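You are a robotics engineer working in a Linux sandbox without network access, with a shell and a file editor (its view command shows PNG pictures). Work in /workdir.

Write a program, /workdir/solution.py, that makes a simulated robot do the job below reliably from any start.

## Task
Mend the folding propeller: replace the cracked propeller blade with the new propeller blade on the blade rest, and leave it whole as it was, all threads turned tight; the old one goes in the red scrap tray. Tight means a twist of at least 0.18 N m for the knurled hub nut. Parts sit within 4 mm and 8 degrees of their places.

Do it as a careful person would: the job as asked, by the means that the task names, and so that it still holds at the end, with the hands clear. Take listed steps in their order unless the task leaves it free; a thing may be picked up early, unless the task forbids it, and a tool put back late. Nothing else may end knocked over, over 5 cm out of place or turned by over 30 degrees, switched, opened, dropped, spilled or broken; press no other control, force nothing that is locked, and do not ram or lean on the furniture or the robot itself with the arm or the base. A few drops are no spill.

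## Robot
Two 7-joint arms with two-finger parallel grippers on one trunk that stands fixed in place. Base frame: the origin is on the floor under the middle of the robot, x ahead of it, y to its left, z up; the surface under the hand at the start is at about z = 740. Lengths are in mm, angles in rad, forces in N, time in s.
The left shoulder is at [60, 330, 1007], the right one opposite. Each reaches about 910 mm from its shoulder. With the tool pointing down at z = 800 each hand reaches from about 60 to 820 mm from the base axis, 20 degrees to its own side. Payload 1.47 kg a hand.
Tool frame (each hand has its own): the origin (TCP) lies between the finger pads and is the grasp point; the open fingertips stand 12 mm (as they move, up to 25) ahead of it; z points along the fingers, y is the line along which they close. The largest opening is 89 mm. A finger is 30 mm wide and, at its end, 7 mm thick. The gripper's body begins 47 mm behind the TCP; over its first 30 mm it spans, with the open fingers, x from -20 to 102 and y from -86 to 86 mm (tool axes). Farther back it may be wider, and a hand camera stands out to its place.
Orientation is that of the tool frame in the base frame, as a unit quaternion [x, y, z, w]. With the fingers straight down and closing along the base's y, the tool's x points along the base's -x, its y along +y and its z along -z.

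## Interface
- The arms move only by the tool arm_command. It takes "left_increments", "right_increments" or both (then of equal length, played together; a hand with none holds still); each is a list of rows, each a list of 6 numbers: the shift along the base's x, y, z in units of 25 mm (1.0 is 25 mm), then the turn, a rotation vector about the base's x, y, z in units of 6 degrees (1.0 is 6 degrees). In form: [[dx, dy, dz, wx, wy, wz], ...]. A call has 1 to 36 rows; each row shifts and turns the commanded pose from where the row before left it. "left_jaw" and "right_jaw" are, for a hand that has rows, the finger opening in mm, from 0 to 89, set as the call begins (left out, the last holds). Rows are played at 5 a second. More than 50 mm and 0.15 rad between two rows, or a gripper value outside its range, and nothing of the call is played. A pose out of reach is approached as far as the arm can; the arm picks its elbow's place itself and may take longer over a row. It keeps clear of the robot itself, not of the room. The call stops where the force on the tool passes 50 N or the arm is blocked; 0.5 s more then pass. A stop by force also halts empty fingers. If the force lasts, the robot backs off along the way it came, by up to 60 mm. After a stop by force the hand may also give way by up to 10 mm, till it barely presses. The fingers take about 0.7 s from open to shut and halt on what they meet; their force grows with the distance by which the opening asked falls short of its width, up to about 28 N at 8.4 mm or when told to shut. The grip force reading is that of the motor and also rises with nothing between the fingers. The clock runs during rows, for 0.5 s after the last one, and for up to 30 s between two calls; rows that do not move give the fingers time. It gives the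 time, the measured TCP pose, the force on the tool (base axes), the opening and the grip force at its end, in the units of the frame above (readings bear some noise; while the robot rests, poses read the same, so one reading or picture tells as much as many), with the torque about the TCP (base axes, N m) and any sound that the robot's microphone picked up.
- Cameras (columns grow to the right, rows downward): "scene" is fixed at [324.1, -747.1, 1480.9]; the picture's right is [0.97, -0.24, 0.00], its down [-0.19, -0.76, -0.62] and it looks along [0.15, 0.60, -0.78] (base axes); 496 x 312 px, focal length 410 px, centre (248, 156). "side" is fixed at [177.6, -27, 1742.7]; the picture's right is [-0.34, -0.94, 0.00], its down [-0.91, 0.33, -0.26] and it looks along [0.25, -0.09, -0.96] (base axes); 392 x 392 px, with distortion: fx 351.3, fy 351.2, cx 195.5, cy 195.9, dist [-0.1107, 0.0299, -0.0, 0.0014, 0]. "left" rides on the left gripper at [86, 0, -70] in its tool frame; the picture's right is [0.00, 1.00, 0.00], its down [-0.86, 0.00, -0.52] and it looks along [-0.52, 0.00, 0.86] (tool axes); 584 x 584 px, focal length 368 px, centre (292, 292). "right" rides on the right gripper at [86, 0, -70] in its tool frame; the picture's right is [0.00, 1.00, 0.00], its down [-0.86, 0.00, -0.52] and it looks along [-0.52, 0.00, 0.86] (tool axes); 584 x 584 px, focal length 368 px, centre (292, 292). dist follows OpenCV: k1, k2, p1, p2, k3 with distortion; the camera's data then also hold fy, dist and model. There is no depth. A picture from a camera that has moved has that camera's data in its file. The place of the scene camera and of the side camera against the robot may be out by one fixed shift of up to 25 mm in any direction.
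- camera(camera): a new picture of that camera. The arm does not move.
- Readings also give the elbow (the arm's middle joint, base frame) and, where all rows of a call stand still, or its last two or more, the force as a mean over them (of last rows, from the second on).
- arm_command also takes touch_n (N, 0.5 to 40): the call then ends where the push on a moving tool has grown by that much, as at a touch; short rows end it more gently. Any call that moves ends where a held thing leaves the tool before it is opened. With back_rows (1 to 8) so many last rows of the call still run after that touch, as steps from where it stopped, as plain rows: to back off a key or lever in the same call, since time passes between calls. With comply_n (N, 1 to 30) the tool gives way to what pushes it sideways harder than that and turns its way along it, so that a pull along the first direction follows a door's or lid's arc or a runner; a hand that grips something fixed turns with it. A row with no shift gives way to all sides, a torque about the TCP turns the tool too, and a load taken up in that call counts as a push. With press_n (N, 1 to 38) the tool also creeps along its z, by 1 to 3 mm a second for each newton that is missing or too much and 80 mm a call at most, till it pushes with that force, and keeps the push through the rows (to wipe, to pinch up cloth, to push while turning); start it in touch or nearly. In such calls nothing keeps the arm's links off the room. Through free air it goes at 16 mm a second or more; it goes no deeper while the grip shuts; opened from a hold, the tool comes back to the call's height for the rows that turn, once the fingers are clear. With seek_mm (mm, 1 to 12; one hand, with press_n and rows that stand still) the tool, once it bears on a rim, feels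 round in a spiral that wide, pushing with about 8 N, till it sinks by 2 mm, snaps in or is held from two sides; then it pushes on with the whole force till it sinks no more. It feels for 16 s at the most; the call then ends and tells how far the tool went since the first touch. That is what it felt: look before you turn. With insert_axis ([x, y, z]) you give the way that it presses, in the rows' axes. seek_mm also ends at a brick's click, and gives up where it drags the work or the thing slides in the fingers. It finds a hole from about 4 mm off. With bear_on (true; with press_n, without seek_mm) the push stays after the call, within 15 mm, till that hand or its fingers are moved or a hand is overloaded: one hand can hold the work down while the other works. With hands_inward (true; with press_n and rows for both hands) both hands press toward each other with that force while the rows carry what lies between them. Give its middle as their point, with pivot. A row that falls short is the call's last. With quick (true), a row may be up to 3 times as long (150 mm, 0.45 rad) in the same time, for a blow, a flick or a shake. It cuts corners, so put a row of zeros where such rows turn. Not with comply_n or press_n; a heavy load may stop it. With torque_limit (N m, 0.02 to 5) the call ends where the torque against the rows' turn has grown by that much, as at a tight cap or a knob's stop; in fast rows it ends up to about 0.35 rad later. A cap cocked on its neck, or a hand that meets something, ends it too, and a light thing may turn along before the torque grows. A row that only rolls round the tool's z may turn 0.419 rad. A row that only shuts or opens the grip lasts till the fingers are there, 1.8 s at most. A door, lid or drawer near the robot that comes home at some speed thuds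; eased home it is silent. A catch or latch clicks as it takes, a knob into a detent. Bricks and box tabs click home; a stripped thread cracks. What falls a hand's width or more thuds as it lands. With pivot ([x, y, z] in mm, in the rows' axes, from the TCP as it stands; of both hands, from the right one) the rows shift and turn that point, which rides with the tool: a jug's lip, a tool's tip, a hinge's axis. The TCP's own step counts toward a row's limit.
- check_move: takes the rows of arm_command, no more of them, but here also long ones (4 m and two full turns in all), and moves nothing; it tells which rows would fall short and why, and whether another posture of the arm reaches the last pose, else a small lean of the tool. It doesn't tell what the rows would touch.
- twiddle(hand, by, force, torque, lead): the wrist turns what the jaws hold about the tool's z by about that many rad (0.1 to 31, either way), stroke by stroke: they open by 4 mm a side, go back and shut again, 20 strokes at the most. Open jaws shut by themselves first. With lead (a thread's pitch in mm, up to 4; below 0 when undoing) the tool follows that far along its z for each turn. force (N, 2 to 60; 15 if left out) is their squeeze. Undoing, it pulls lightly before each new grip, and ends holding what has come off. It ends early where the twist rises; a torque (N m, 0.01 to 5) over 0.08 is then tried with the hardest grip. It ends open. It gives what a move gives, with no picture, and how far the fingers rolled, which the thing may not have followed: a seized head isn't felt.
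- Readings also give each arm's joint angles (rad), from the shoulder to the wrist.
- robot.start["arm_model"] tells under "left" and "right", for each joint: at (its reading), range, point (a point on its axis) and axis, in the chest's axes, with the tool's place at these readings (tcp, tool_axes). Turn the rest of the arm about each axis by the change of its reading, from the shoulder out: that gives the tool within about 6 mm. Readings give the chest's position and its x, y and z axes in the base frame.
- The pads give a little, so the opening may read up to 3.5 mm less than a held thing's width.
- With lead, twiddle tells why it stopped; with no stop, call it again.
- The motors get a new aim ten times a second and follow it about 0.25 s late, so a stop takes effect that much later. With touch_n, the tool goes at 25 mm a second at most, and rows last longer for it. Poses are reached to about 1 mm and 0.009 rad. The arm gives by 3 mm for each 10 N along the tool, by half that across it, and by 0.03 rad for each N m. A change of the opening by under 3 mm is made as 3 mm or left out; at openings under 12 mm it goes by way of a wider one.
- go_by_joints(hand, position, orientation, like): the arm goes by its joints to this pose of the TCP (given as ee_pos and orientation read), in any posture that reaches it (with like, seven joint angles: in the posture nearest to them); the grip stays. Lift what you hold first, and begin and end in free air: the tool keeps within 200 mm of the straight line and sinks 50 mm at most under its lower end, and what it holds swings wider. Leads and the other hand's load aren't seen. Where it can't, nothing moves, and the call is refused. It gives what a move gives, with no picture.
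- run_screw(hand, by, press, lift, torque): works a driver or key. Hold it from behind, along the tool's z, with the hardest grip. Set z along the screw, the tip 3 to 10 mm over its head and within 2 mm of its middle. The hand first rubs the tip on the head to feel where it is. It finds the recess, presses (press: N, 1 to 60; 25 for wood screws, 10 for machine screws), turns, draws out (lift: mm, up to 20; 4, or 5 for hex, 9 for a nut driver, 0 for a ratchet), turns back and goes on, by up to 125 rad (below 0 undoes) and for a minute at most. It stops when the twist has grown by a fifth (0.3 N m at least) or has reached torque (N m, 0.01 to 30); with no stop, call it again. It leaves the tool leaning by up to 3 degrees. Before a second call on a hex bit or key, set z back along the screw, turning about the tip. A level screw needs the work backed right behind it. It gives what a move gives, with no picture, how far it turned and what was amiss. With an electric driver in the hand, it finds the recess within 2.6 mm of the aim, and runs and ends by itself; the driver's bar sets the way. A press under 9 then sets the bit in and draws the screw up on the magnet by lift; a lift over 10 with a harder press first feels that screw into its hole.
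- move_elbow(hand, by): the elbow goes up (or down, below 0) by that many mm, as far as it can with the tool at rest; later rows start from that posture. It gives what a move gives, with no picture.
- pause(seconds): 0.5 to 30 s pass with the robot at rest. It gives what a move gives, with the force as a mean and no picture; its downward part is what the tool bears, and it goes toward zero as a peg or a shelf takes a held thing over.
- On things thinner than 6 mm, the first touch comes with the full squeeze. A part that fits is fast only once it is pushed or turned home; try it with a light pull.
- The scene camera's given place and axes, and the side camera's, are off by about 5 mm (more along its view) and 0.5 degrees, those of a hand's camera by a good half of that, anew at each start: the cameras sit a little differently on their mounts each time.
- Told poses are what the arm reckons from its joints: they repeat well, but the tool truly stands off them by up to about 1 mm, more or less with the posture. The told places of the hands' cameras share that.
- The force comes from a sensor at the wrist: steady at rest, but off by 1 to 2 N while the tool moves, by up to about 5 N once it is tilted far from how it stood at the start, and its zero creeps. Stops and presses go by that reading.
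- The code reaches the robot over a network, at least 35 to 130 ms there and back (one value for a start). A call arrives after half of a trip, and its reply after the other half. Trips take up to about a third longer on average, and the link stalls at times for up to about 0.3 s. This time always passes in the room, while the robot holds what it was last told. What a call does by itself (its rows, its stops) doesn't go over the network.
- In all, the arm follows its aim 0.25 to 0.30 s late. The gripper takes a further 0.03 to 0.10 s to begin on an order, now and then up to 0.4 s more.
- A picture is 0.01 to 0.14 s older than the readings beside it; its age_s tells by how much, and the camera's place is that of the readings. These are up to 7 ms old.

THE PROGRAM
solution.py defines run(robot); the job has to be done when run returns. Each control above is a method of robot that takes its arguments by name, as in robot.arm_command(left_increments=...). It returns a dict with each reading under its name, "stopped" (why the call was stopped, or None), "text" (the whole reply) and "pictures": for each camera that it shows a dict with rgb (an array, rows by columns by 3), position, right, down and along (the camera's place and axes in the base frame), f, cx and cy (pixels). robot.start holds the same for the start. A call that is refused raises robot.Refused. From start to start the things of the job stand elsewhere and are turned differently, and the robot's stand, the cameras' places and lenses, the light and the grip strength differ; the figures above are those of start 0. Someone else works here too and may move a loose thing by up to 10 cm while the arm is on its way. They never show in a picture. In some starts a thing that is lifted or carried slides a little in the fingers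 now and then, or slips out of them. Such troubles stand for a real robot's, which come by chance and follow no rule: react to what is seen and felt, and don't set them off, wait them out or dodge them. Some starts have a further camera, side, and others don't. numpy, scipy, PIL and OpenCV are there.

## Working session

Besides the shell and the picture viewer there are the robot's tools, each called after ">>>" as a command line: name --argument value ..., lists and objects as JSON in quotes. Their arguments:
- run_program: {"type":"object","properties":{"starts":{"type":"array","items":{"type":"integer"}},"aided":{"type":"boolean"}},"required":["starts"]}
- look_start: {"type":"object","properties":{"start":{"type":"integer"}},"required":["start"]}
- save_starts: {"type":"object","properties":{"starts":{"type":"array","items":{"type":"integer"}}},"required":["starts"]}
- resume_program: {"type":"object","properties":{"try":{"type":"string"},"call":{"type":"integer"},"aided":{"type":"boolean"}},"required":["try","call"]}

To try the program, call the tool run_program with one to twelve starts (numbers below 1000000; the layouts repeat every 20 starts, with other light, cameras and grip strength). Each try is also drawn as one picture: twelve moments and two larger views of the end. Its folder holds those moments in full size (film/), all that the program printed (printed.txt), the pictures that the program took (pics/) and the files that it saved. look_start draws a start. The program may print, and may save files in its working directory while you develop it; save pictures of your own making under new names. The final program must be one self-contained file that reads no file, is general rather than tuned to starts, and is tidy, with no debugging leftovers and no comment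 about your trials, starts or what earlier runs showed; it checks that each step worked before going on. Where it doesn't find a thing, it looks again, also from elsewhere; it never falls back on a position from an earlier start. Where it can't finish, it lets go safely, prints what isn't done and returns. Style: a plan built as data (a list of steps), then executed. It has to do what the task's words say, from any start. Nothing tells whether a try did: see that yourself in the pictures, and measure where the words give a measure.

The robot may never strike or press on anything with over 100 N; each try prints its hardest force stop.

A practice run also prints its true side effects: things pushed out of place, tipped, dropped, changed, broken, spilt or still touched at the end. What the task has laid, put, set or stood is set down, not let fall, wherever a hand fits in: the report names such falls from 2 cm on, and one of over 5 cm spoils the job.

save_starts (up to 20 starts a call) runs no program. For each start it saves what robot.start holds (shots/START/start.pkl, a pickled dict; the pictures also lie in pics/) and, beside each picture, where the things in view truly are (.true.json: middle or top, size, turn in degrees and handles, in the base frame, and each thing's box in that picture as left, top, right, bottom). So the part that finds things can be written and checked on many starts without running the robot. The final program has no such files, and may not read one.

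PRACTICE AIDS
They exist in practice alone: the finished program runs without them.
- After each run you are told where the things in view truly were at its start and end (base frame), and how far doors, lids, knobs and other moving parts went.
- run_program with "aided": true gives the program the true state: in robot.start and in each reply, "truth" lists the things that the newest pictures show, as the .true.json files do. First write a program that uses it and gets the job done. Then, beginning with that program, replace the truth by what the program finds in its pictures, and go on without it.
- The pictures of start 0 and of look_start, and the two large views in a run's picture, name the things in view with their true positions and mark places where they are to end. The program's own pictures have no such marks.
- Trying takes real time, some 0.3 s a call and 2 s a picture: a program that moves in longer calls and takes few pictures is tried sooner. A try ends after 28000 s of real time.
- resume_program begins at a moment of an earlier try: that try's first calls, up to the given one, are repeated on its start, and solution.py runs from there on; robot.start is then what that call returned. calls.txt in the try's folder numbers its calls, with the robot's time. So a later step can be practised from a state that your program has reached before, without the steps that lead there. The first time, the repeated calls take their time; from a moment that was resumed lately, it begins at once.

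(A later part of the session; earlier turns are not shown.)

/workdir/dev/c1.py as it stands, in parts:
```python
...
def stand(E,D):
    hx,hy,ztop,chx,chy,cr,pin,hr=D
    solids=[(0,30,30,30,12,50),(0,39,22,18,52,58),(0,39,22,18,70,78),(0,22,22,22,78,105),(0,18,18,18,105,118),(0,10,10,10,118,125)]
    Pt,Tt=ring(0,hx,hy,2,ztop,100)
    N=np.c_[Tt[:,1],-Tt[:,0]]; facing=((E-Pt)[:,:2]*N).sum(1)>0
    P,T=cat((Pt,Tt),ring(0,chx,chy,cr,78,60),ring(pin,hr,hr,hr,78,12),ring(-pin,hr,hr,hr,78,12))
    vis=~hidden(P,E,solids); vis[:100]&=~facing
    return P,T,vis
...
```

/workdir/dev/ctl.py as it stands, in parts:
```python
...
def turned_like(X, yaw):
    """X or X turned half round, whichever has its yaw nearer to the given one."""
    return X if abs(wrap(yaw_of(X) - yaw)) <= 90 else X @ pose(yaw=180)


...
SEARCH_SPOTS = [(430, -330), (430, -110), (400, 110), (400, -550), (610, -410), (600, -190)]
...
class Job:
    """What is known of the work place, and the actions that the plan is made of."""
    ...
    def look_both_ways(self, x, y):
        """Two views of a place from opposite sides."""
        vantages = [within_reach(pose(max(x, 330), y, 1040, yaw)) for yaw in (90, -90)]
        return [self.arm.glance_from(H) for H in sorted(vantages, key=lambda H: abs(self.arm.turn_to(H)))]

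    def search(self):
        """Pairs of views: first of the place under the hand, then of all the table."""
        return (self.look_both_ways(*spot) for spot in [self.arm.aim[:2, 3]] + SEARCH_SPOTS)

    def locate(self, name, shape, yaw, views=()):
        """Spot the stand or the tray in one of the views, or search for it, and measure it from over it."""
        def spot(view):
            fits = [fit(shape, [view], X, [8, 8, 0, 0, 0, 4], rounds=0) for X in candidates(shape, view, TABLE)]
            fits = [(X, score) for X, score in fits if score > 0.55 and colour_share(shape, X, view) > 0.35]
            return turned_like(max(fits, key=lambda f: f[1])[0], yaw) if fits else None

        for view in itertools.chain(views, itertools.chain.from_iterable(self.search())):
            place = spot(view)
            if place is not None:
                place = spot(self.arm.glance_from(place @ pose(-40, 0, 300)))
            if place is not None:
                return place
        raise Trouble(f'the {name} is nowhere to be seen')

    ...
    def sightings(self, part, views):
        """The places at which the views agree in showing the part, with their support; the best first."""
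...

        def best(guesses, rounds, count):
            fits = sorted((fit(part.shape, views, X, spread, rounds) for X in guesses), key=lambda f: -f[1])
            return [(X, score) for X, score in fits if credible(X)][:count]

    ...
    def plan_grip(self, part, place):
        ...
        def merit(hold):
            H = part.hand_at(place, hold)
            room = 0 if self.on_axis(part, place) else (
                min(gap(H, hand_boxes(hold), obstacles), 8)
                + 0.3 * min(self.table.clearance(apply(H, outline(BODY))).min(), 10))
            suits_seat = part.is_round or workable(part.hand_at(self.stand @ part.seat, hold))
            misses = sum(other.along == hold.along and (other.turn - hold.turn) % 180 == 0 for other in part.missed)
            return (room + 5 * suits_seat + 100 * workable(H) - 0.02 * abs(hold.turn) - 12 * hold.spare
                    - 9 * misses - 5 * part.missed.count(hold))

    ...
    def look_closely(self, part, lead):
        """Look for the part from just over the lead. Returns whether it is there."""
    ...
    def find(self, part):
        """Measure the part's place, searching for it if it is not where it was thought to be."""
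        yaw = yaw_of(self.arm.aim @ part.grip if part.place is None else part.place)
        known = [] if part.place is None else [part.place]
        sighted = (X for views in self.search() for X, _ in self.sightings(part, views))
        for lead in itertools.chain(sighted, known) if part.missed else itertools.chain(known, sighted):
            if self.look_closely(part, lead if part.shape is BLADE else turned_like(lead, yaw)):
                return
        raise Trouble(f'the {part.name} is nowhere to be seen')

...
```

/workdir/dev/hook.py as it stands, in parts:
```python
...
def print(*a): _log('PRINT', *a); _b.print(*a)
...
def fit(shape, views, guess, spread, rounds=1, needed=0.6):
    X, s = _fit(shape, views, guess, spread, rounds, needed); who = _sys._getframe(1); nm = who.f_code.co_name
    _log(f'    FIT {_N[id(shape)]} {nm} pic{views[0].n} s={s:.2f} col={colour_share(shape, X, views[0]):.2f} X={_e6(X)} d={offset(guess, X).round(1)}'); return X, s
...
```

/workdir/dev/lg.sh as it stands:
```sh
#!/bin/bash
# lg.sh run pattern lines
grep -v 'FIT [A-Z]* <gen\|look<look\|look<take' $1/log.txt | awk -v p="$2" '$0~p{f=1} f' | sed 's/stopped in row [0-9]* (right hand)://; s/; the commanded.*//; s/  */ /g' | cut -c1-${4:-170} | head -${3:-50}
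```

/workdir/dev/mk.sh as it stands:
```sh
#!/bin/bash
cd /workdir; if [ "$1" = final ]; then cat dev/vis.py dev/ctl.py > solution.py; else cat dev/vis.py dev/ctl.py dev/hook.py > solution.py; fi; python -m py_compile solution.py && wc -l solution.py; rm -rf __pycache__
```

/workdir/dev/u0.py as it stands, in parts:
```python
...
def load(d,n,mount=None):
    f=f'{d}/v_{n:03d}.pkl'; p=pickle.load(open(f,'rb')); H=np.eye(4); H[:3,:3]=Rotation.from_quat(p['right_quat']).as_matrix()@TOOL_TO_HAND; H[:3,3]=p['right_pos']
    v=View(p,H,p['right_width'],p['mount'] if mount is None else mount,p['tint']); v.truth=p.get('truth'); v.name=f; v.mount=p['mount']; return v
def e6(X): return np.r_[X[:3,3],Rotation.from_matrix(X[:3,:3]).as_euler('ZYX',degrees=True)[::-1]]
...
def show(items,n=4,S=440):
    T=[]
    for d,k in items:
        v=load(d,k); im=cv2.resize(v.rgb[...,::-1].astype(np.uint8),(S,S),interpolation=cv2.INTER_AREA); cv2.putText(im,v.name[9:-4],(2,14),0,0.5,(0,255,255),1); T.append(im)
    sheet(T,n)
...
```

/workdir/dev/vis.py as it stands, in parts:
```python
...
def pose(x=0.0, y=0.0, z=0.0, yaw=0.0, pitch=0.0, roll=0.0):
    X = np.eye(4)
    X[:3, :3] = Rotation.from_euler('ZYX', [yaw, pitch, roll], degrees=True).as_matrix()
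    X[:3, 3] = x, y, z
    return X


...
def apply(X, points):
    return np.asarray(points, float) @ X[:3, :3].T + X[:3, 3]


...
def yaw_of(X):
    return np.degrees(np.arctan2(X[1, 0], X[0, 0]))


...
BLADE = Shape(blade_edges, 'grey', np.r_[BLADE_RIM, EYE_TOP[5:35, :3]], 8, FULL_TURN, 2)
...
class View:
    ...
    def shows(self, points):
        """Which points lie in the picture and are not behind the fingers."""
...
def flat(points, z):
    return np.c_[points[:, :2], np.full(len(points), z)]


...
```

View /tmp/m.png

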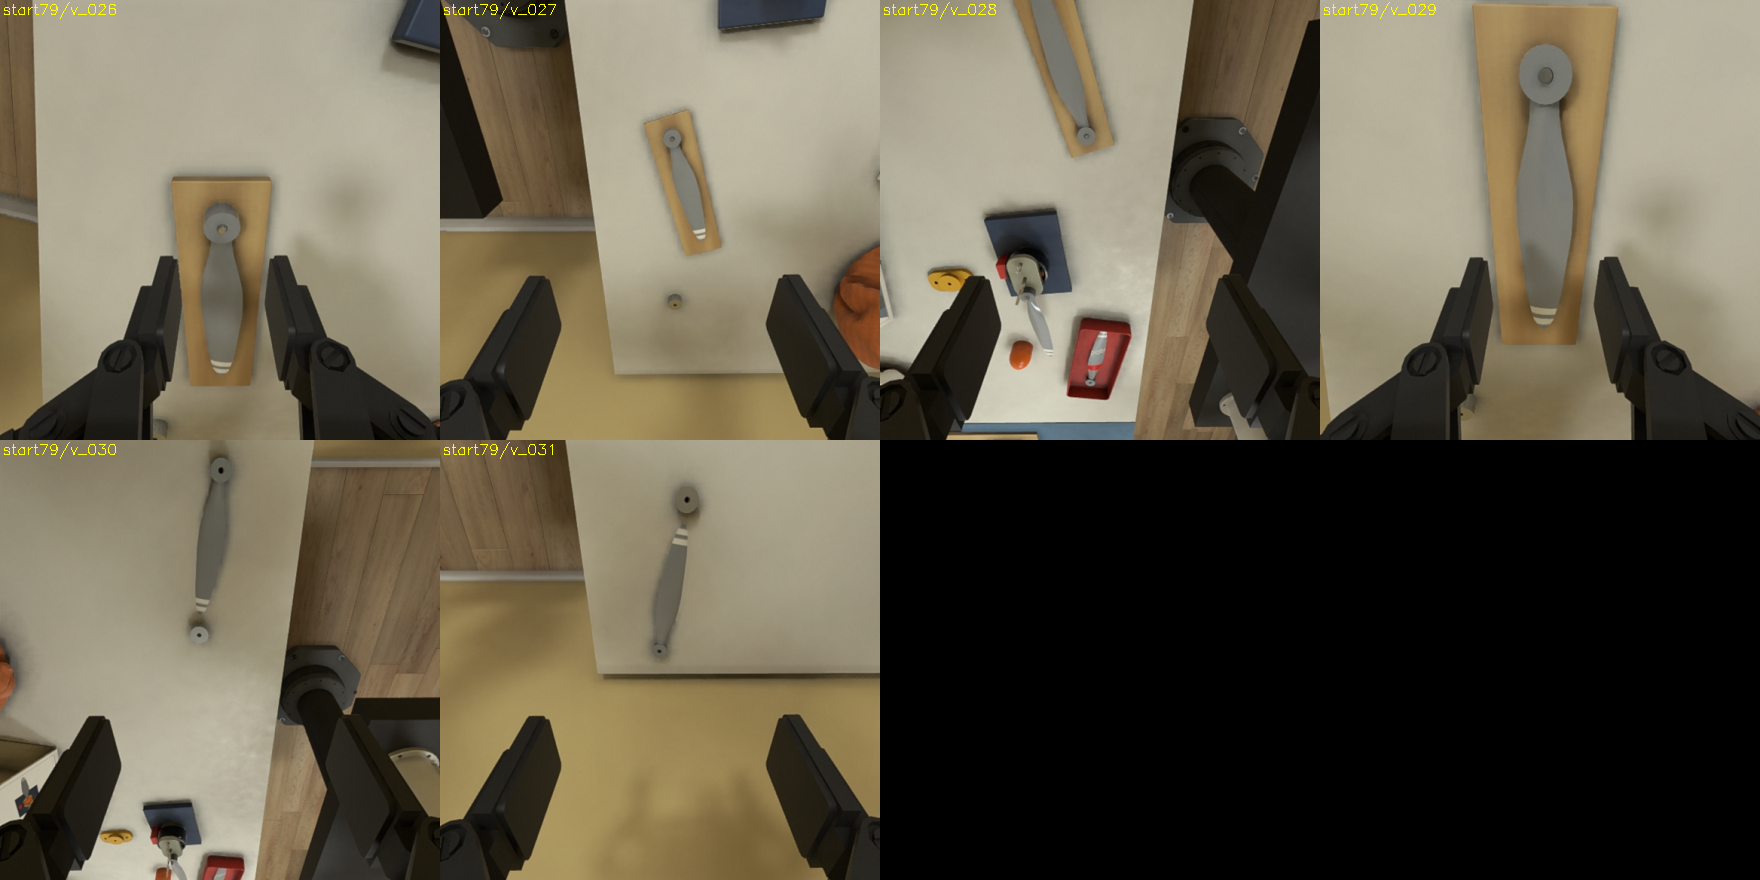

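```bash
cd /workdir && grep -m3 'as much as was asked' runs/026_start79/log.txt | cut -c1-600; sed -n '138,148p' runs/026_start79/calls.txt | cut -c1-400; head -5 runs/026_start79/calls.txt | cut -c1-300
```

```text
 49 feel<lay<set_aside<bring                     t=110 [ 592.2  108.4  769.1   -0.1   -0.2 -144.3] F=[0.1, -0.2, 0.5] w=44.1 j3=0.6 j7=17 stopped in row 14 (right hand): the force on the tool changed by as much as was asked; the commanded pose now lies on the row's li 
 75 feel<lay<set_aside<bring                     t=338 [ 460.4 -637.5  767.6    0.2    0.1    5.7] F=[0.6, 0.2, 0.2] w=25.2 j3=2.1 j7=104 stopped in row 13 (right hand): the force on the tool changed by as much as was asked; the commanded pose now lies on the row's li 
 94 feel<lay<set_aside<bring                     t=383 [ 688.4  -84.3  766.7    0.     0.  -174.2] F=[0.7, 0.4, 0.5] w=44.1 j3=2.4 j7=-4 stopped in row 13 (right hand): the force on the tool changed by as much as was asked; the commanded pose now lies on the row's li 
138 480.0 s arm_command
139 481.0 s arm_command
140 482.4 s arm_command
141 485.1 s arm_command
142 487.5 s arm_command
143 489.9 s arm_command
144 496.0 s arm_command
145 499.0 s arm_command
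146 500.6 s arm_command
147 506.7 s arm_command
148 507.8 s arm_command
1 5.0 s arm_command
2 11.9 s go_by_joints
3 14.1 s go_by_joints
4 16.7 s arm_command
5 16.8 s camera
```

View /workdir/runs/026_start79/film/10_496s.png

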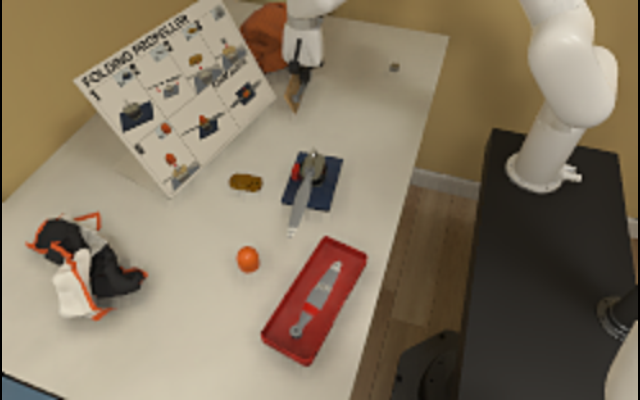

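```bash
cd /workdir && sed -n 330,335p dev/ctl.py; for r in 013 014 015 016 020 026; do for d in runs/${r}_*; do [ -f $d/printed.txt ] && grep -H -m2 'slipped' $d/printed.txt | sed 's/printed.txt:While trying to//; s/out of the fingers.//' | while read l; do echo "$l  => $(tail -1 $d/printed.txt | cut -c1-30)"; done; done; done; ls -d runs/01[3-6]_* runs/020_* runs/026_* | wc -l
```

```text
                        entry=26, home=16, touch=4, lying=(1, 1, 0), swaying=(1, 3, 0))
        self.clamp = Part('blade clamp', CLAMP, pose(z=70), 14,
                          [Hold(0, 0, 25, 44), Hold(0, 180, 25, 44),
                           Hold(0, 90, 19, 73, spare=True), Hold(0, -90, 19, 73, spare=True)],
                          entry=40, home=3, touch=6, lying=(1, 1, 5), swaying=(1, 3, 3))
        self.old = blade('cracked blade', pose(PIN_RADIUS, 0, 58), cracked=True)
runs/015_start45/ put the blade clamp back: the blade clamp slipped  => The propeller is mended, and t
runs/015_start48/ put the cracked blade in the scrap tray: the cracked blade slipped  => Not done: put the cracked blad
runs/015_start51/ put the blade clamp back: the blade clamp slipped  => The propeller is mended, and t
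runs/015_start51/ put the blade clamp back: the blade clamp slipped  => The propeller is mended, and t
runs/016_start63/ undo the hub nut: the hub nut slipped  => The propeller is mended, and t
runs/016_start63/ put the hub nut back and tighten it: the hub nut slipped  => The propeller is mended, and t
runs/020_start69/ put the new blade on its pin: the new blade slipped  => The propeller is mended, and t
runs/020_start71/ put the blade clamp back: the blade clamp slipped  => The propeller is mended, and t
runs/020_start73/ put the new blade on its pin: the new blade slipped  => The propeller is mended, and t
runs/020_start75/ put the hub nut back and tighten it: the hub nut slipped  => The propeller is mended, and t
runs/026_start79/ put the new blade on its pin: the new blade slipped  => Not done: put the new blade on
runs/026_start79/ put the new blade on its pin: the new blade slipped  => Not done: put the new blade on
62
```

```bash
cd /workdir && python - <<'E'
s=open('dev/ctl.py').read()
s=s.replace("- 9 * misses - 5 * part.missed.count(hold))","- 3 * misses - 2 * part.missed.count(hold))")
open('dev/ctl.py','w').write(s)
E
dev/mk.sh; grep -h 'feel<put_on' runs/026_*/log.txt | awk '{print}' | grep 'w=2[45]' | cut -c1-130 | head -30
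```

```text
1321 solution.py
176 feel<put_on<bring<tighten                    t=526 [ 439.9 -259.2  880.6   -0.3   -1.  -126.9] F=[0.1, 0.3, 0.2] w=25.9 j3=0.3
177 feel<put_on<bring<tighten                    t=530 [ 439.8 -259.3  856.9   -0.4   -1.  -126.9] F=[-0.4, 0.0, 1.0] w=25.9 j3=0.
173 feel<put_on<bring<tighten                    t=520 [ 506.3 -179.5  879.6   -0.2   -0.5  -89.4] F=[-0.1, 0.1, 0.4] w=25.0 j3=0.
174 feel<put_on<bring<tighten                    t=524 [ 505.8 -179.4  856.1   -0.2   -0.5  -89.4] F=[-0.2, 0.0, 0.5] w=24.2 j3=0.
185 feel<put_on<bring<tighten                    t=537 [ 432.2 -352.   879.6    0.7   -0.5  -43.4] F=[-0.1, 0.6, 0.0] w=25.8 j3=0.
186 feel<put_on<bring<tighten                    t=541 [ 432.3 -351.4  858.6    0.7   -0.6  -43.4] F=[-0.5, 0.4, 0.2] w=25.8 j3=0.
175 feel<put_on<bring<tighten                    t=515 [494.9  55.6 880.8   0.1  -0.2 -89.8] F=[0.0, -0.4, -0.5] w=25.2 j3=-0.8 j7
176 feel<put_on<bring<tighten                    t=519 [494.9  55.9 856.    0.2  -0.3 -89.8] F=[0.5, 0.1, 0.3] w=24.1 j3=-0.7 j7=-
```

>>> resume_program --try "runs/026_start79" --call 1

```text
start 79: the program ran to its end; ended at 1182 s after 398 calls; force stops 0; side effects: none; picture: runs/027_start79/film.png
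truly, at the start (base frame, mm): motor stand middle [541.0, -138.0, 795.0], turned -84.0 degrees; propeller blade middle [470.0, -413.0, 753.0], turned -73.0 degrees; propeller blade middle [530.0, -32.0, 804.0], turned 96.0 degrees; blade clamp middle [541.0, -138.0, 817.0], turned -84.0 degrees; spinner cap middle [541.0, -138.0, 842.0], turned -84.0 degrees; cracked propeller blade middle [551.0, -244.0, 804.0], turned -84.0 degrees; red scrap tray top [436.0, 139.0, 744.0], turned -100.0 degrees; blade rest middle [471.0, -419.0, 751.0], turned -73.0 degrees; red scrap tray middle [436.0, 139.0, 755.0], turned -100.0 degrees
truly, at the end (base frame, mm): motor stand middle [541.0, -138.0, 795.0], turned -84.0 degrees; propeller blade middle [551.0, -244.0, 800.0], turned -85.0 degrees; propeller blade middle [530.0, -32.0, 800.0], turned 96.0 degrees; blade clamp middle [495.0, -741.0, 747.0], turned -89.0 degrees; knurled hub nut middle [592.0, 109.0, 747.0], turned -159.0 degrees; spinner cap middle [640.0, -480.0, 763.0], turned -144.0 degrees; cracked propeller blade middle [435.0, 128.0, 748.0], turned -99.0 degrees; red scrap tray top [436.0, 139.0, 744.0], turned -100.0 degrees; leaflet middle [877.0, -210.0, 873.0], turned -102.0 degrees; blade rest middle [472.0, -418.0, 751.0], turned -73.0 degrees
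While trying to put the blade clamp back: the blade clamp is nowhere to be seen.
While trying to put the blade clamp back: the blade clamp is nowhere to be seen.
While trying to put the blade clamp back: the blade clamp is nowhere to be seen.
While trying to put the blade clamp back: the blade clamp is nowhere to be seen.
While trying to put the blade clamp back: the blade clamp is nowhere to be seen.
While trying to put the blade clamp back: the blade clamp is nowhere to be seen.
While trying to put the blade clamp back: the blade clamp is nowhere to be seen.
While trying to put the blade clamp back: the blade clamp is nowhere to be seen.
Not done: put the blade clamp back; put the hub nut back and tighten it; snap the spinner cap back on.
```

```bash
cd /workdir && dev/lg.sh runs/027_start79 '== lift off the blade clamp' 26 170; dev/lg.sh runs/027_start79 '== put the blade clamp back' 22 170
```

```text
== lift off the blade clamp
 79 move<rise<travel<look_from t=340 [ 592.3 107.8 915.8 -0.1 -0.1 -144.3] F=[0.5, 0.0, 0.0] w=42.0 j3=0.6 j7=13 
 80 move<travel<look_from<look_closely t=343 [ 540.5 -136.2 914.9 -0.1 -0.2 -84.3] F=[0.6, -0.1, 0.1] w=60.1 j3=0.9 j7=-61 
 81 feel<travel<look_from<look_closely t=345 [ 540.4 -136. 890.2 -0.1 -0.2 -84.3] F=[0.8, 0.1, 0.4] w=60.1 j3=0.9 j7=-59 
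 PIC 19
 FIT BASE check_stand pic19 s=0.78 col=0.53 X=[ 540.8 -137.1 740. 0. 0. -84.4] d=[ 0.3 0.1 0. 0. 0. -0. ]
 FIT CLAMP look_closely pic19 s=0.84 col=0.97 X=[ 540.8 -136.7 810.7 -0.2 0.4 -84.3] d=[-0.1 0.2 0.7 -0.2 0.4 0.1]
 83 move<travel<reach_for<take t=346 [ 540.4 -136. 890.2 -0.1 -0.2 -84.3] F=[0.8, 0.1, 0.2] w=60.1 j3=0.9 j7=-59 
 84 feel<reach_for<take<bring t=349 [ 540.5 -136.4 835.8 -0.1 0.2 -84.3] F=[0.5, 0.2, 0.1] w=60.1 j3=0.8 j7=-56 
 85 set_opening<take<bring t=350 [ 540.6 -136.6 835.9 -0.1 0.2 -84.3] F=[0.7, 0.2, 0.3] w=44.1 j3=0.8 j7=-56 
 86 feel<take<bring t=354 [ 540.2 -136.4 879.9 -0.1 0.2 -84.3] F=[0.7, 0.1, -0.7] w=44.1 j3=0.9 j7=-59 
 87 move<rise<take<bring t=356 [ 540.4 -135.9 915.2 -0.1 0.2 -84.3] F=[0.5, 0.3, -0.6] w=44.1 j3=0.9 j7=-61 
 PIC 20
 FIT CLAMP measure_grip pic20 s=0.84 col=0.99 X=[ 540.5 -136.3 889.5 -0.5 0.1 -84.2] d=[ 0.1 0.1 -0.5 -0.4 -0.3 0.1]
 GRIP blade clamp [ 0.5 0.1 -25.7 -0.4 -0.1 0.1]
 89 move<travel<lay<set_aside t=360 [ 460.4 -660.4 915.2 -0. -0.2 -84.3] F=[0.6, 0.2, -0.5] w=44.1 j3=0.5 j7=-129 
 90 feel<travel<lay<set_aside t=366 [ 460.9 -659.7 785.4 0.1 -0.1 -84.3] F=[0.4, 0.2, -0.5] w=44.1 j3=0.4 j7=-123 
 91 feel<lay<set_aside<bring t=370 [ 461.4 -659.5 766.3 0.1 -0.1 -84.3] F=[0.5, 0.3, 0.1] w=44.1 j3=0.4 j7=-122 the force on the tool changed by as much as was asked
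 92 set_opening<let_go<lay<set_aside t=371 [ 461.4 -659.5 766.4 0.1 -0.1 -84.3] F=[0.5, 0.2, 0.0] w=60.1 j3=0.4 j7=-122 
 93 move<rise<travel<look_from t=373 [ 460.6 -659.8 819.8 0.2 -0.2 -84.3] F=[0.6, 0.3, 0.2] w=60.1 j3=0.5 j7=-125 
 94 move<travel<look_from<look_closely t=374 [ 461.3 -659.5 819.6 0.1 -0.1 -84.3] F=[0.8, 0.2, 0.1] w=60.1 j3=0.5 j7=-125 
 PIC 21
 FIT CLAMP look_closely pic21 s=0.91 col=0.99 X=[ 461.7 -660.4 739.8 -0. -0.2 -84.3] d=[ 0.3 0.1 -0.2 -0. -0.2 -0.1]
== done True cpu 0.9
== make room over the scrap tray
== done True cpu 0.1
== put the blade clamp back
141 move<rise<travel<look_from t=462 [ 538.8 -108.7 915.1 -0.1 -0.1 95.8] F=[0.4, 0.5, 0.5] w=38.9 j3=0.4 j7=114 
142 move<travel<look_from<look_closely t=467 [ 463. -660.8 914.5 -0.1 -0.2 -84.4] F=[0.7, 0.2, 0.6] w=60.1 j3=-0.0 j7=-135 
143 feel<travel<look_from<look_closely t=472 [ 463.1 -660.4 819.3 -0.1 -0.1 -84.3] F=[0.7, 0.3, 0.3] w=60.1 j3=0.0 j7=-134 
 PIC 32
 FIT CLAMP look_closely pic32 s=0.12 col=0.00 X=[ 462.8 -663.2 741. 0.1 -0.2 -80.2] d=[3. 0.8 1.2 0.1 0. 4.1]
145 move<rise<travel<look_from t=474 [ 463. -660.7 915.1 -0. -0.2 -84.3] F=[0.5, 0.4, 0.3] w=60.1 j3=0.0 j7=-135 
146 move<travel<look_from<glance_from t=478 [ 539.5 -109.2 1040.9 -0.2 0.3 -89.7] F=[0.7, 0.1, 0.6] w=88.8 j3=0.5 j7=-62 
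 PIC 33
148 move<travel<look_from<glance_from t=484 [ 539.6 -110.3 1040.5 -0.3 0.2 90.2] F=[0.6, 0.2, 0.4] w=88.8 j3=0.3 j7=117 
 PIC 34
150 move<travel<look_from<glance_from t=489 [ 430. -330.3 1040.3 -0.1 0.1 90.2] F=[0.5, 0.2, 0.3] w=88.8 j3=0.1 j7=88 
 PIC 35
152 move<travel<look_from<glance_from t=495 [ 430.7 -330. 1040.8 0.1 0.1 -90.2] F=[0.7, 0.2, 0.5] w=88.8 j3=-0.3 j7=-83 
 PIC 36
154 move<travel<look_from<glance_from t=499 [ 430.2 -110.1 1041.4 0.1 0.1 -90.2] F=[0.4, 0.3, 0.4] w=88.8 j3=-0.0 j7=-59 
 PIC 37
156 move<travel<look_from<glance_from t=505 [ 430.6 -110.1 1040.7 0.1 0.1 90. ] F=[0.3, 0.3, 0.3] w=88.8 j3=0.2 j7=119 
 PIC 38
158 move<travel<look_from<glance_from t=510 [ 400.5 110.2 1040.5 0. 0.2 90.1] F=[0.4, 0.4, 0.3] w=88.8 j3=0.4 j7=146 
 PIC 39
160 move<travel<look_from<glance_from t=515 [ 401. 109.8 1040.8 0. 0.3 -90. ] F=[0.5, 0.6, 0.6] w=88.8 j3=0.8 j7=-29 
```

```bash
cd /workdir && cat dev/u2.py && python - <<'E'
s=open('dev/ctl.py').read()
s=s.replace('''    def search(self):
        """Pairs of views: first of the place under the hand, then of all the table."""
        return (self.look_both_ways(*spot) for spot in [self.arm.aim[:2, 3]] + SEARCH_SPOTS)
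''','''    def search(self, near):
        """Pairs of views: first of one place, then of all the table."""
        return (self.look_both_ways(*spot) for spot in [near[:2, 3]] + SEARCH_SPOTS)
''')
s=s.replace("itertools.chain.from_iterable(self.search())","itertools.chain.from_iterable(self.search(self.arm.aim))")
s=s.replace('''        yaw = yaw_of(self.arm.aim @ part.grip if part.place is None else part.place)
        known = [] if part.place is None else [part.place]
        sighted = (X for views in self.search() for X, _ in self.sightings(part, views))
        for lead in itertools.chain(sighted, known) if part.missed else itertools.chain(known, sighted):
            if self.look_closely(part, lead if part.shape is BLADE else turned_like(lead, yaw)):
''','''        known = [] if part.place is None else [part.place]
        last = known[0] if known else self.arm.aim @ part.grip
        sighted = (X for views in self.search(last) for X, _ in self.sightings(part, views))
        for lead in itertools.chain(sighted, known) if part.missed else itertools.chain(known, sighted):
            if self.look_closely(part, lead if part.shape is BLADE else turned_like(lead, yaw_of(last))):
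''')
s=s.replace('''        def best(guesses, rounds, count):
            fits = sorted((fit(part.shape, views, X, spread, rounds) for X in guesses), key=lambda f: -f[1])
''','''        def fitted(guess, rounds):           # what one view alone shows has to be plainer
            rim = apply(guess, flat(part.shape.plan, 6))
            witnesses = [view for view in views if view.shows(rim).mean() > 0.3] or views
            X, score = fit(part.shape, witnesses, guess, spread, rounds)
            return X, score - 0.15 * (len(views) - len(witnesses))

        def best(guesses, rounds, count):
            fits = sorted((fitted(X, rounds) for X in guesses), key=lambda f: -f[1])
''')
open('dev/ctl.py','w').write(s)
E
grep -n 'PIC 3[3-9]\|PIC 4[0-7]' -B1 runs/027_start79/log.txt | grep glance | cut -c1-110
```

```text
import sys; sys.path.insert(0,'dev'); exec(open('dev/u1.py').read().split("def tumbles")[0])
class R:
    start={'right_ee_pos':[400,0,1000],'right_orientation':[0,1,0,0]}
def work(c):
    d,name,a,b,t,S=c; shape,mid=SH[name]; V=[load(d,a),load(d,b)]; t0=time.process_time()
    job=Job(R); job.stand=S; job.other.place=S@job.other.seat; part=[p for p in job.parts if p.name==name][0]
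    F=job.sightings(part,V)
    if not F: return f"{d[-3:]} {name:14s} none tilt {t['tilt']}"
    X=F[0][0]; e=apply(X,mid)-t['centre']
    return f"{d[-3:]} {name:14s} s={np.mean([support(shape,X,v) for v in V]):.2f} err={e.round(0)} tilt {tilt_of(X):.0f}/{t['tilt']} true={(apply(inverse(S),t['centre'])).round(0)} cpu {time.process_time()-t0:.0f}"
if __name__=='__main__':
    from multiprocessing import Pool
    cv2.setNumThreads(1)
    C=sorted([c for c in cases() if len(sys.argv)<2 or sys.argv[1] in c[1]],key=lambda c:c[1])
    with Pool(os.cpu_count()) as p:
        for r in p.imap(work,C): print(r)
415-147 look<look_from<glance_from<look_both_ways    t=478 [ 539.5 -109.2 1040.9   -0.2    0.3  -89.7] F=[0.7,
418-149 look<look_from<glance_from<look_both_ways    t=484 [ 539.6 -110.3 1040.5   -0.3    0.2   90.2] F=[0.6,
465-151 look<look_from<glance_from<look_both_ways    t=489 [ 430.  -330.3 1040.3   -0.1    0.1   90.2] F=[0.5,
468-153 look<look_from<glance_from<look_both_ways    t=495 [ 430.7 -330.  1040.8    0.1    0.1  -90.2] F=[0.7,
503-155 look<look_from<glance_from<look_both_ways    t=499 [ 430.2 -110.1 1041.4    0.1    0.1  -90.2] F=[0.4,
506-157 look<look_from<glance_from<look_both_ways    t=505 [ 430.6 -110.1 1040.7    0.1    0.1   90. ] F=[0.3,
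545-159 look<look_from<glance_from<look_both_ways    t=510 [ 400.5  110.2 1040.5    0.     0.2   90.1] F=[0.4,
548-161 look<look_from<glance_from<look_both_ways    t=515 [ 401.   109.8 1040.8    0.     0.3  -90. ] F=[0.5,
578-163 look<look_from<glance_from<look_both_ways    t=522 [ 400.1 -550.  1041.    -0.1   -0.1  -90. ] F=[0.4,
581-165 look<look_from<glance_from<look_both_ways    t=528 [ 400.4 -549.5 1040.7   -0.1   -0.2   90. ] F=[0.5,
605-167 look<look_from<glance_from<look_both_ways    t=533 [ 610.2 -409.3 1040.6   -0.    -0.2   90.2] F=[0.6,
608-169 look<look_from<glance_from<look_both_ways    t=539 [ 610.4 -409.7 1041.3    0.1   -0.1  -90.2] F=[0.4,
635-171 look<look_from<glance_from<look_both_ways    t=544 [ 600.5 -189.2 1039.7    0.1   -0.1  -90.3] F=[0.4,
638-173 look<look_from<glance_from<look_both_ways    t=550 [ 600.4 -189.7 1040.3    0.1   -0.2   90.2] F=[0.5,
```

```bash
cd /workdir && cat > /tmp/t.py <<'E'
exec(open('/workdir/dev/u0.py').read().split("if __name__")[0])
class R: start={'right_ee_pos':[400,0,1000],'right_orientation':[0,1,0,0]}
d='runs/027_start79'
job=Job(R); job.stand=pose(540.8,-137.1,740,-84.4); job.other.place=job.stand@job.other.seat
for a in range(33,47,2):
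    V=[load(d,a),load(d,a+1)]
    for part in (job.clamp,job.nut,job.cap,job.old):
        F=job.sightings(part,V)
        if F: print(a,part.name,[(e6(X).round(0).tolist(),round(s,2)) for X,s in F])
show([(d,41),(d,42)],2,500)
E
python /tmp/t.py; python dev/u2.py 2>&1 | cut -c1-120
```

```text
33 hub nut [([538.0, -106.0, 791.0, 18.0, 5.0, 1.0], np.float64(0.56))]
33 cracked blade [([448.0, 206.0, 746.0, -7.0, 2.0, -99.0], np.float64(0.8)), ([448.0, 204.0, 747.0, -7.0, 1.0, -99.0], np.float64(0.8))]
35 hub nut [([560.0, -46.0, 733.0, -1.0, -0.0, 0.0], np.float64(0.61)), ([556.0, -56.0, 744.0, 1.0, 1.0, 0.0], np.float64(0.58))]
35 spinner cap [([645.0, -485.0, 728.0, 5.0, 5.0, 0.0], np.float64(0.83)), ([645.0, -485.0, 728.0, 5.0, 5.0, 0.0], np.float64(0.83))]
37 hub nut [([536.0, -109.0, 792.0, 2.0, 16.0, 1.0], np.float64(0.61)), ([536.0, -110.0, 793.0, 0.0, 16.0, -1.0], np.float64(0.61))]
37 cracked blade [([448.0, 205.0, 746.0, -6.0, 2.0, -99.0], np.float64(0.79)), ([448.0, 204.0, 747.0, -6.0, 2.0, -99.0], np.float64(0.79))]
39 hub nut [([593.0, 110.0, 738.0, 0.0, 1.0, 0.0], np.float64(0.87)), ([593.0, 110.0, 739.0, -1.0, 2.0, -0.0], np.float64(0.86))]
39 cracked blade [([447.0, 207.0, 745.0, -7.0, 2.0, -99.0], np.float64(0.89)), ([447.0, 207.0, 745.0, -7.0, 2.0, -99.0], np.float64(0.89))]
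41 blade clamp [([495.0, -740.0, 739.0, -1.0, -0.0, 91.0], np.float64(0.75)), ([495.0, -741.0, 739.0, -1.0, -0.0, 91.0], np.float64(0.74))]
41 spinner cap [([641.0, -479.0, 738.0, 0.0, -2.0, -0.0], np.float64(0.9)), ([641.0, -479.0, 738.0, 0.0, -2.0, -0.0], np.float64(0.9))]
43 blade clamp [([496.0, -737.0, 742.0, -0.0, -1.0, 90.0], np.float64(0.76)), ([497.0, -733.0, 746.0, -1.0, -1.0, 90.0], np.float64(0.75))]
43 hub nut [([529.0, -94.0, 733.0, 3.0, 1.0, 0.0], np.float64(0.66)), ([531.0, -105.0, 742.0, 1.0, 1.0, -0.0], np.float64(0.63))]
43 spinner cap [([641.0, -480.0, 737.0, -1.0, -2.0, -0.0], np.float64(0.89)), ([641.0, -480.0, 737.0, -2.0, -2.0, -0.0], np.float64(0.88))]
45 hub nut [([540.0, -113.0, 793.0, -15.0, -11.0, 1.0], np.float64(0.62))]
45 spinner cap [([640.0, -488.0, 730.0, 3.0, 1.0, 0.0], np.float64(0.83)), ([640.0, -488.0, 730.0, 3.0, 1.0, 0.0], np.float64(0.83))]
45 cracked blade [([450.0, 201.0, 749.0, -6.0, 1.0, -99.0], np.float64(0.75)), ([449.0, 203.0, 748.0, -6.0, 2.0, -99.0], np.float64(0.75))]
100 blade clamp    s=0.89 err=[-0.  0. -0.] tilt 18/18 true=[48. 77. 14.] cpu 3
101 blade clamp    none tilt 44
104 blade clamp    s=0.85 err=[ 0.  0. -0.] tilt 13/13 true=[  0. -84.  15.] cpu 3
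105 blade clamp    s=0.73 err=[-1. -0.  0.] tilt 0/0 true=[-0.  0. 77.] cpu 5
106 blade clamp    s=0.81 err=[1. 0. 1.] tilt 0/0 true=[ 1. -1. 77.] cpu 5
107 blade clamp    s=0.79 err=[-0. -0.  0.] tilt 1/0 true=[ 0.  1. 77.] cpu 5
108 blade clamp    s=0.68 err=[1. 2. 5.] tilt 12/168 true=[46. 74. 11.] cpu 5
109 blade clamp    s=0.84 err=[-1. -1.  1.] tilt 0/0 true=[-1.  1. 77.] cpu 5
100 cracked blade  s=0.90 err=[-1.  1. -1.] tilt 39/40 true=[101.  -1.  43.] cpu 6
101 cracked blade  s=0.91 err=[-2. -1. -3.] tilt 16/164 true=[ 76. -31.  20.] cpu 5
102 cracked blade  s=0.86 err=[-1. -0. -0.] tilt 19/20 true=[102.   9.  13.] cpu 5
105 cracked blade  s=0.89 err=[-1.  0.  0.] tilt 16/163 true=[111.  19.  12.] cpu 6
106 cracked blade  s=0.66 err=[2. 1. 3.] tilt 4/6 true=[  77. -100.    4.] cpu 6
107 cracked blade  s=0.67 err=[-0.  0.  0.] tilt 90/90 true=[103.   1.  37.] cpu 8
109 cracked blade  s=0.88 err=[-0. -1. -0.] tilt 16/17 true=[78.  9. 16.] cpu 6
100 hub nut        s=0.64 err=[-1.  1.  1.] tilt 2/0 true=[ -1. 134.   7.] cpu 2
101 hub nut        s=0.82 err=[-1. -0. -2.] tilt 1/0 true=[11. 45. 47.] cpu 3
102 hub nut        s=0.83 err=[-1. -1. -0.] tilt 2/180 true=[-106.   97.    7.] cpu 2
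103 hub nut        s=0.93 err=[-0. -1.  0.] tilt 1/0 true=[-1.  0. 97.] cpu 2
104 hub nut        s=0.82 err=[ 0.  1. -0.] tilt 3/0 true=[-116.   63.    7.] cpu 2
105 hub nut        s=0.92 err=[-1. -0.  1.] tilt 1/0 true=[-0.  1. 97.] cpu 2
106 hub nut        s=0.74 err=[ 2. -1.  2.] tilt 7/0 true=[ -6. -47.  21.] cpu 3
107 hub nut        s=0.70 err=[-1.  0.  0.] tilt 13/0 true=[-50.  23.  21.] cpu 3
108 hub nut        none tilt 90
109 hub nut        s=0.82 err=[-0. -1.  1.] tilt 0/0 true=[-33.  -7.  85.] cpu 2
100 new blade      s=0.85 err=[-1.  0. -1.] tilt 22/21 true=[101. -49.  13.] cpu 6
101 new blade      s=0.69 err=[-1. -0. -3.] tilt 90/90 true=[102.  -3.  38.] cpu 8
102 new blade      s=0.82 err=[-1. -0.  0.] tilt 5/6 true=[99. 82.  4.] cpu 8
104 new blade      s=0.80 err=[ 0. -0. -1.] tilt 10/9 true=[101. -26.  16.] cpu 7
105 new blade      s=0.91 err=[-1.  0. -1.] tilt 4/175 true=[112.  73.   4.] cpu 5
106 new blade      s=0.80 err=[1. 1. 0.] tilt 90/90 true=[105.  -8.  37.] cpu 7
107 new blade      s=0.77 err=[-1. -1. -0.] tilt 16/16 true=[105.  25.  13.] cpu 8
108 new blade      s=0.87 err=[-0.  1. -0.] tilt 5/175 true=[114.  66.   4.] cpu 5
109 new blade      s=0.79 err=[ 0. -1.  0.] tilt 12/11 true=[124. -13.  13.] cpu 8
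100 spinner cap    s=0.91 err=[-1.  1. -0.] tilt 0/0 true=[  1.   1. 103.] cpu 2
102 spinner cap    s=0.87 err=[-1. -0. -1.] tilt 0/0 true=[ -0.   0. 103.] cpu 2
104 spinner cap    s=0.87 err=[ 1.  0. -1.] tilt 1/0 true=[  1.  -1. 103.] cpu 2
105 spinner cap    s=0.92 err=[-1.  0. -1.] tilt 0/0 true=[ -0.   1. 103.] cpu 2
106 spinner cap    s=0.89 err=[ 0.  0. -1.] tilt 1/0 true=[  1.  -1. 103.] cpu 2
108 spinner cap    s=0.91 err=[-0.  1. -0.] tilt 0/0 true=[  1.  -1. 103.] cpu 2
```

```bash
cd /workdir && dev/mk.sh && cat > dev/chk.sh <<'E'
#!/bin/bash
# chk.sh NNN : what each try printed
for d in runs/$1_*; do echo "$d: $(sed 's/While trying to //' $d/printed.txt | uniq -c | tr -s ' ' | tr '\n' '|' | cut -c1-400)"; done
E
chmod +x dev/chk.sh
```

```text
1327 solution.py
```

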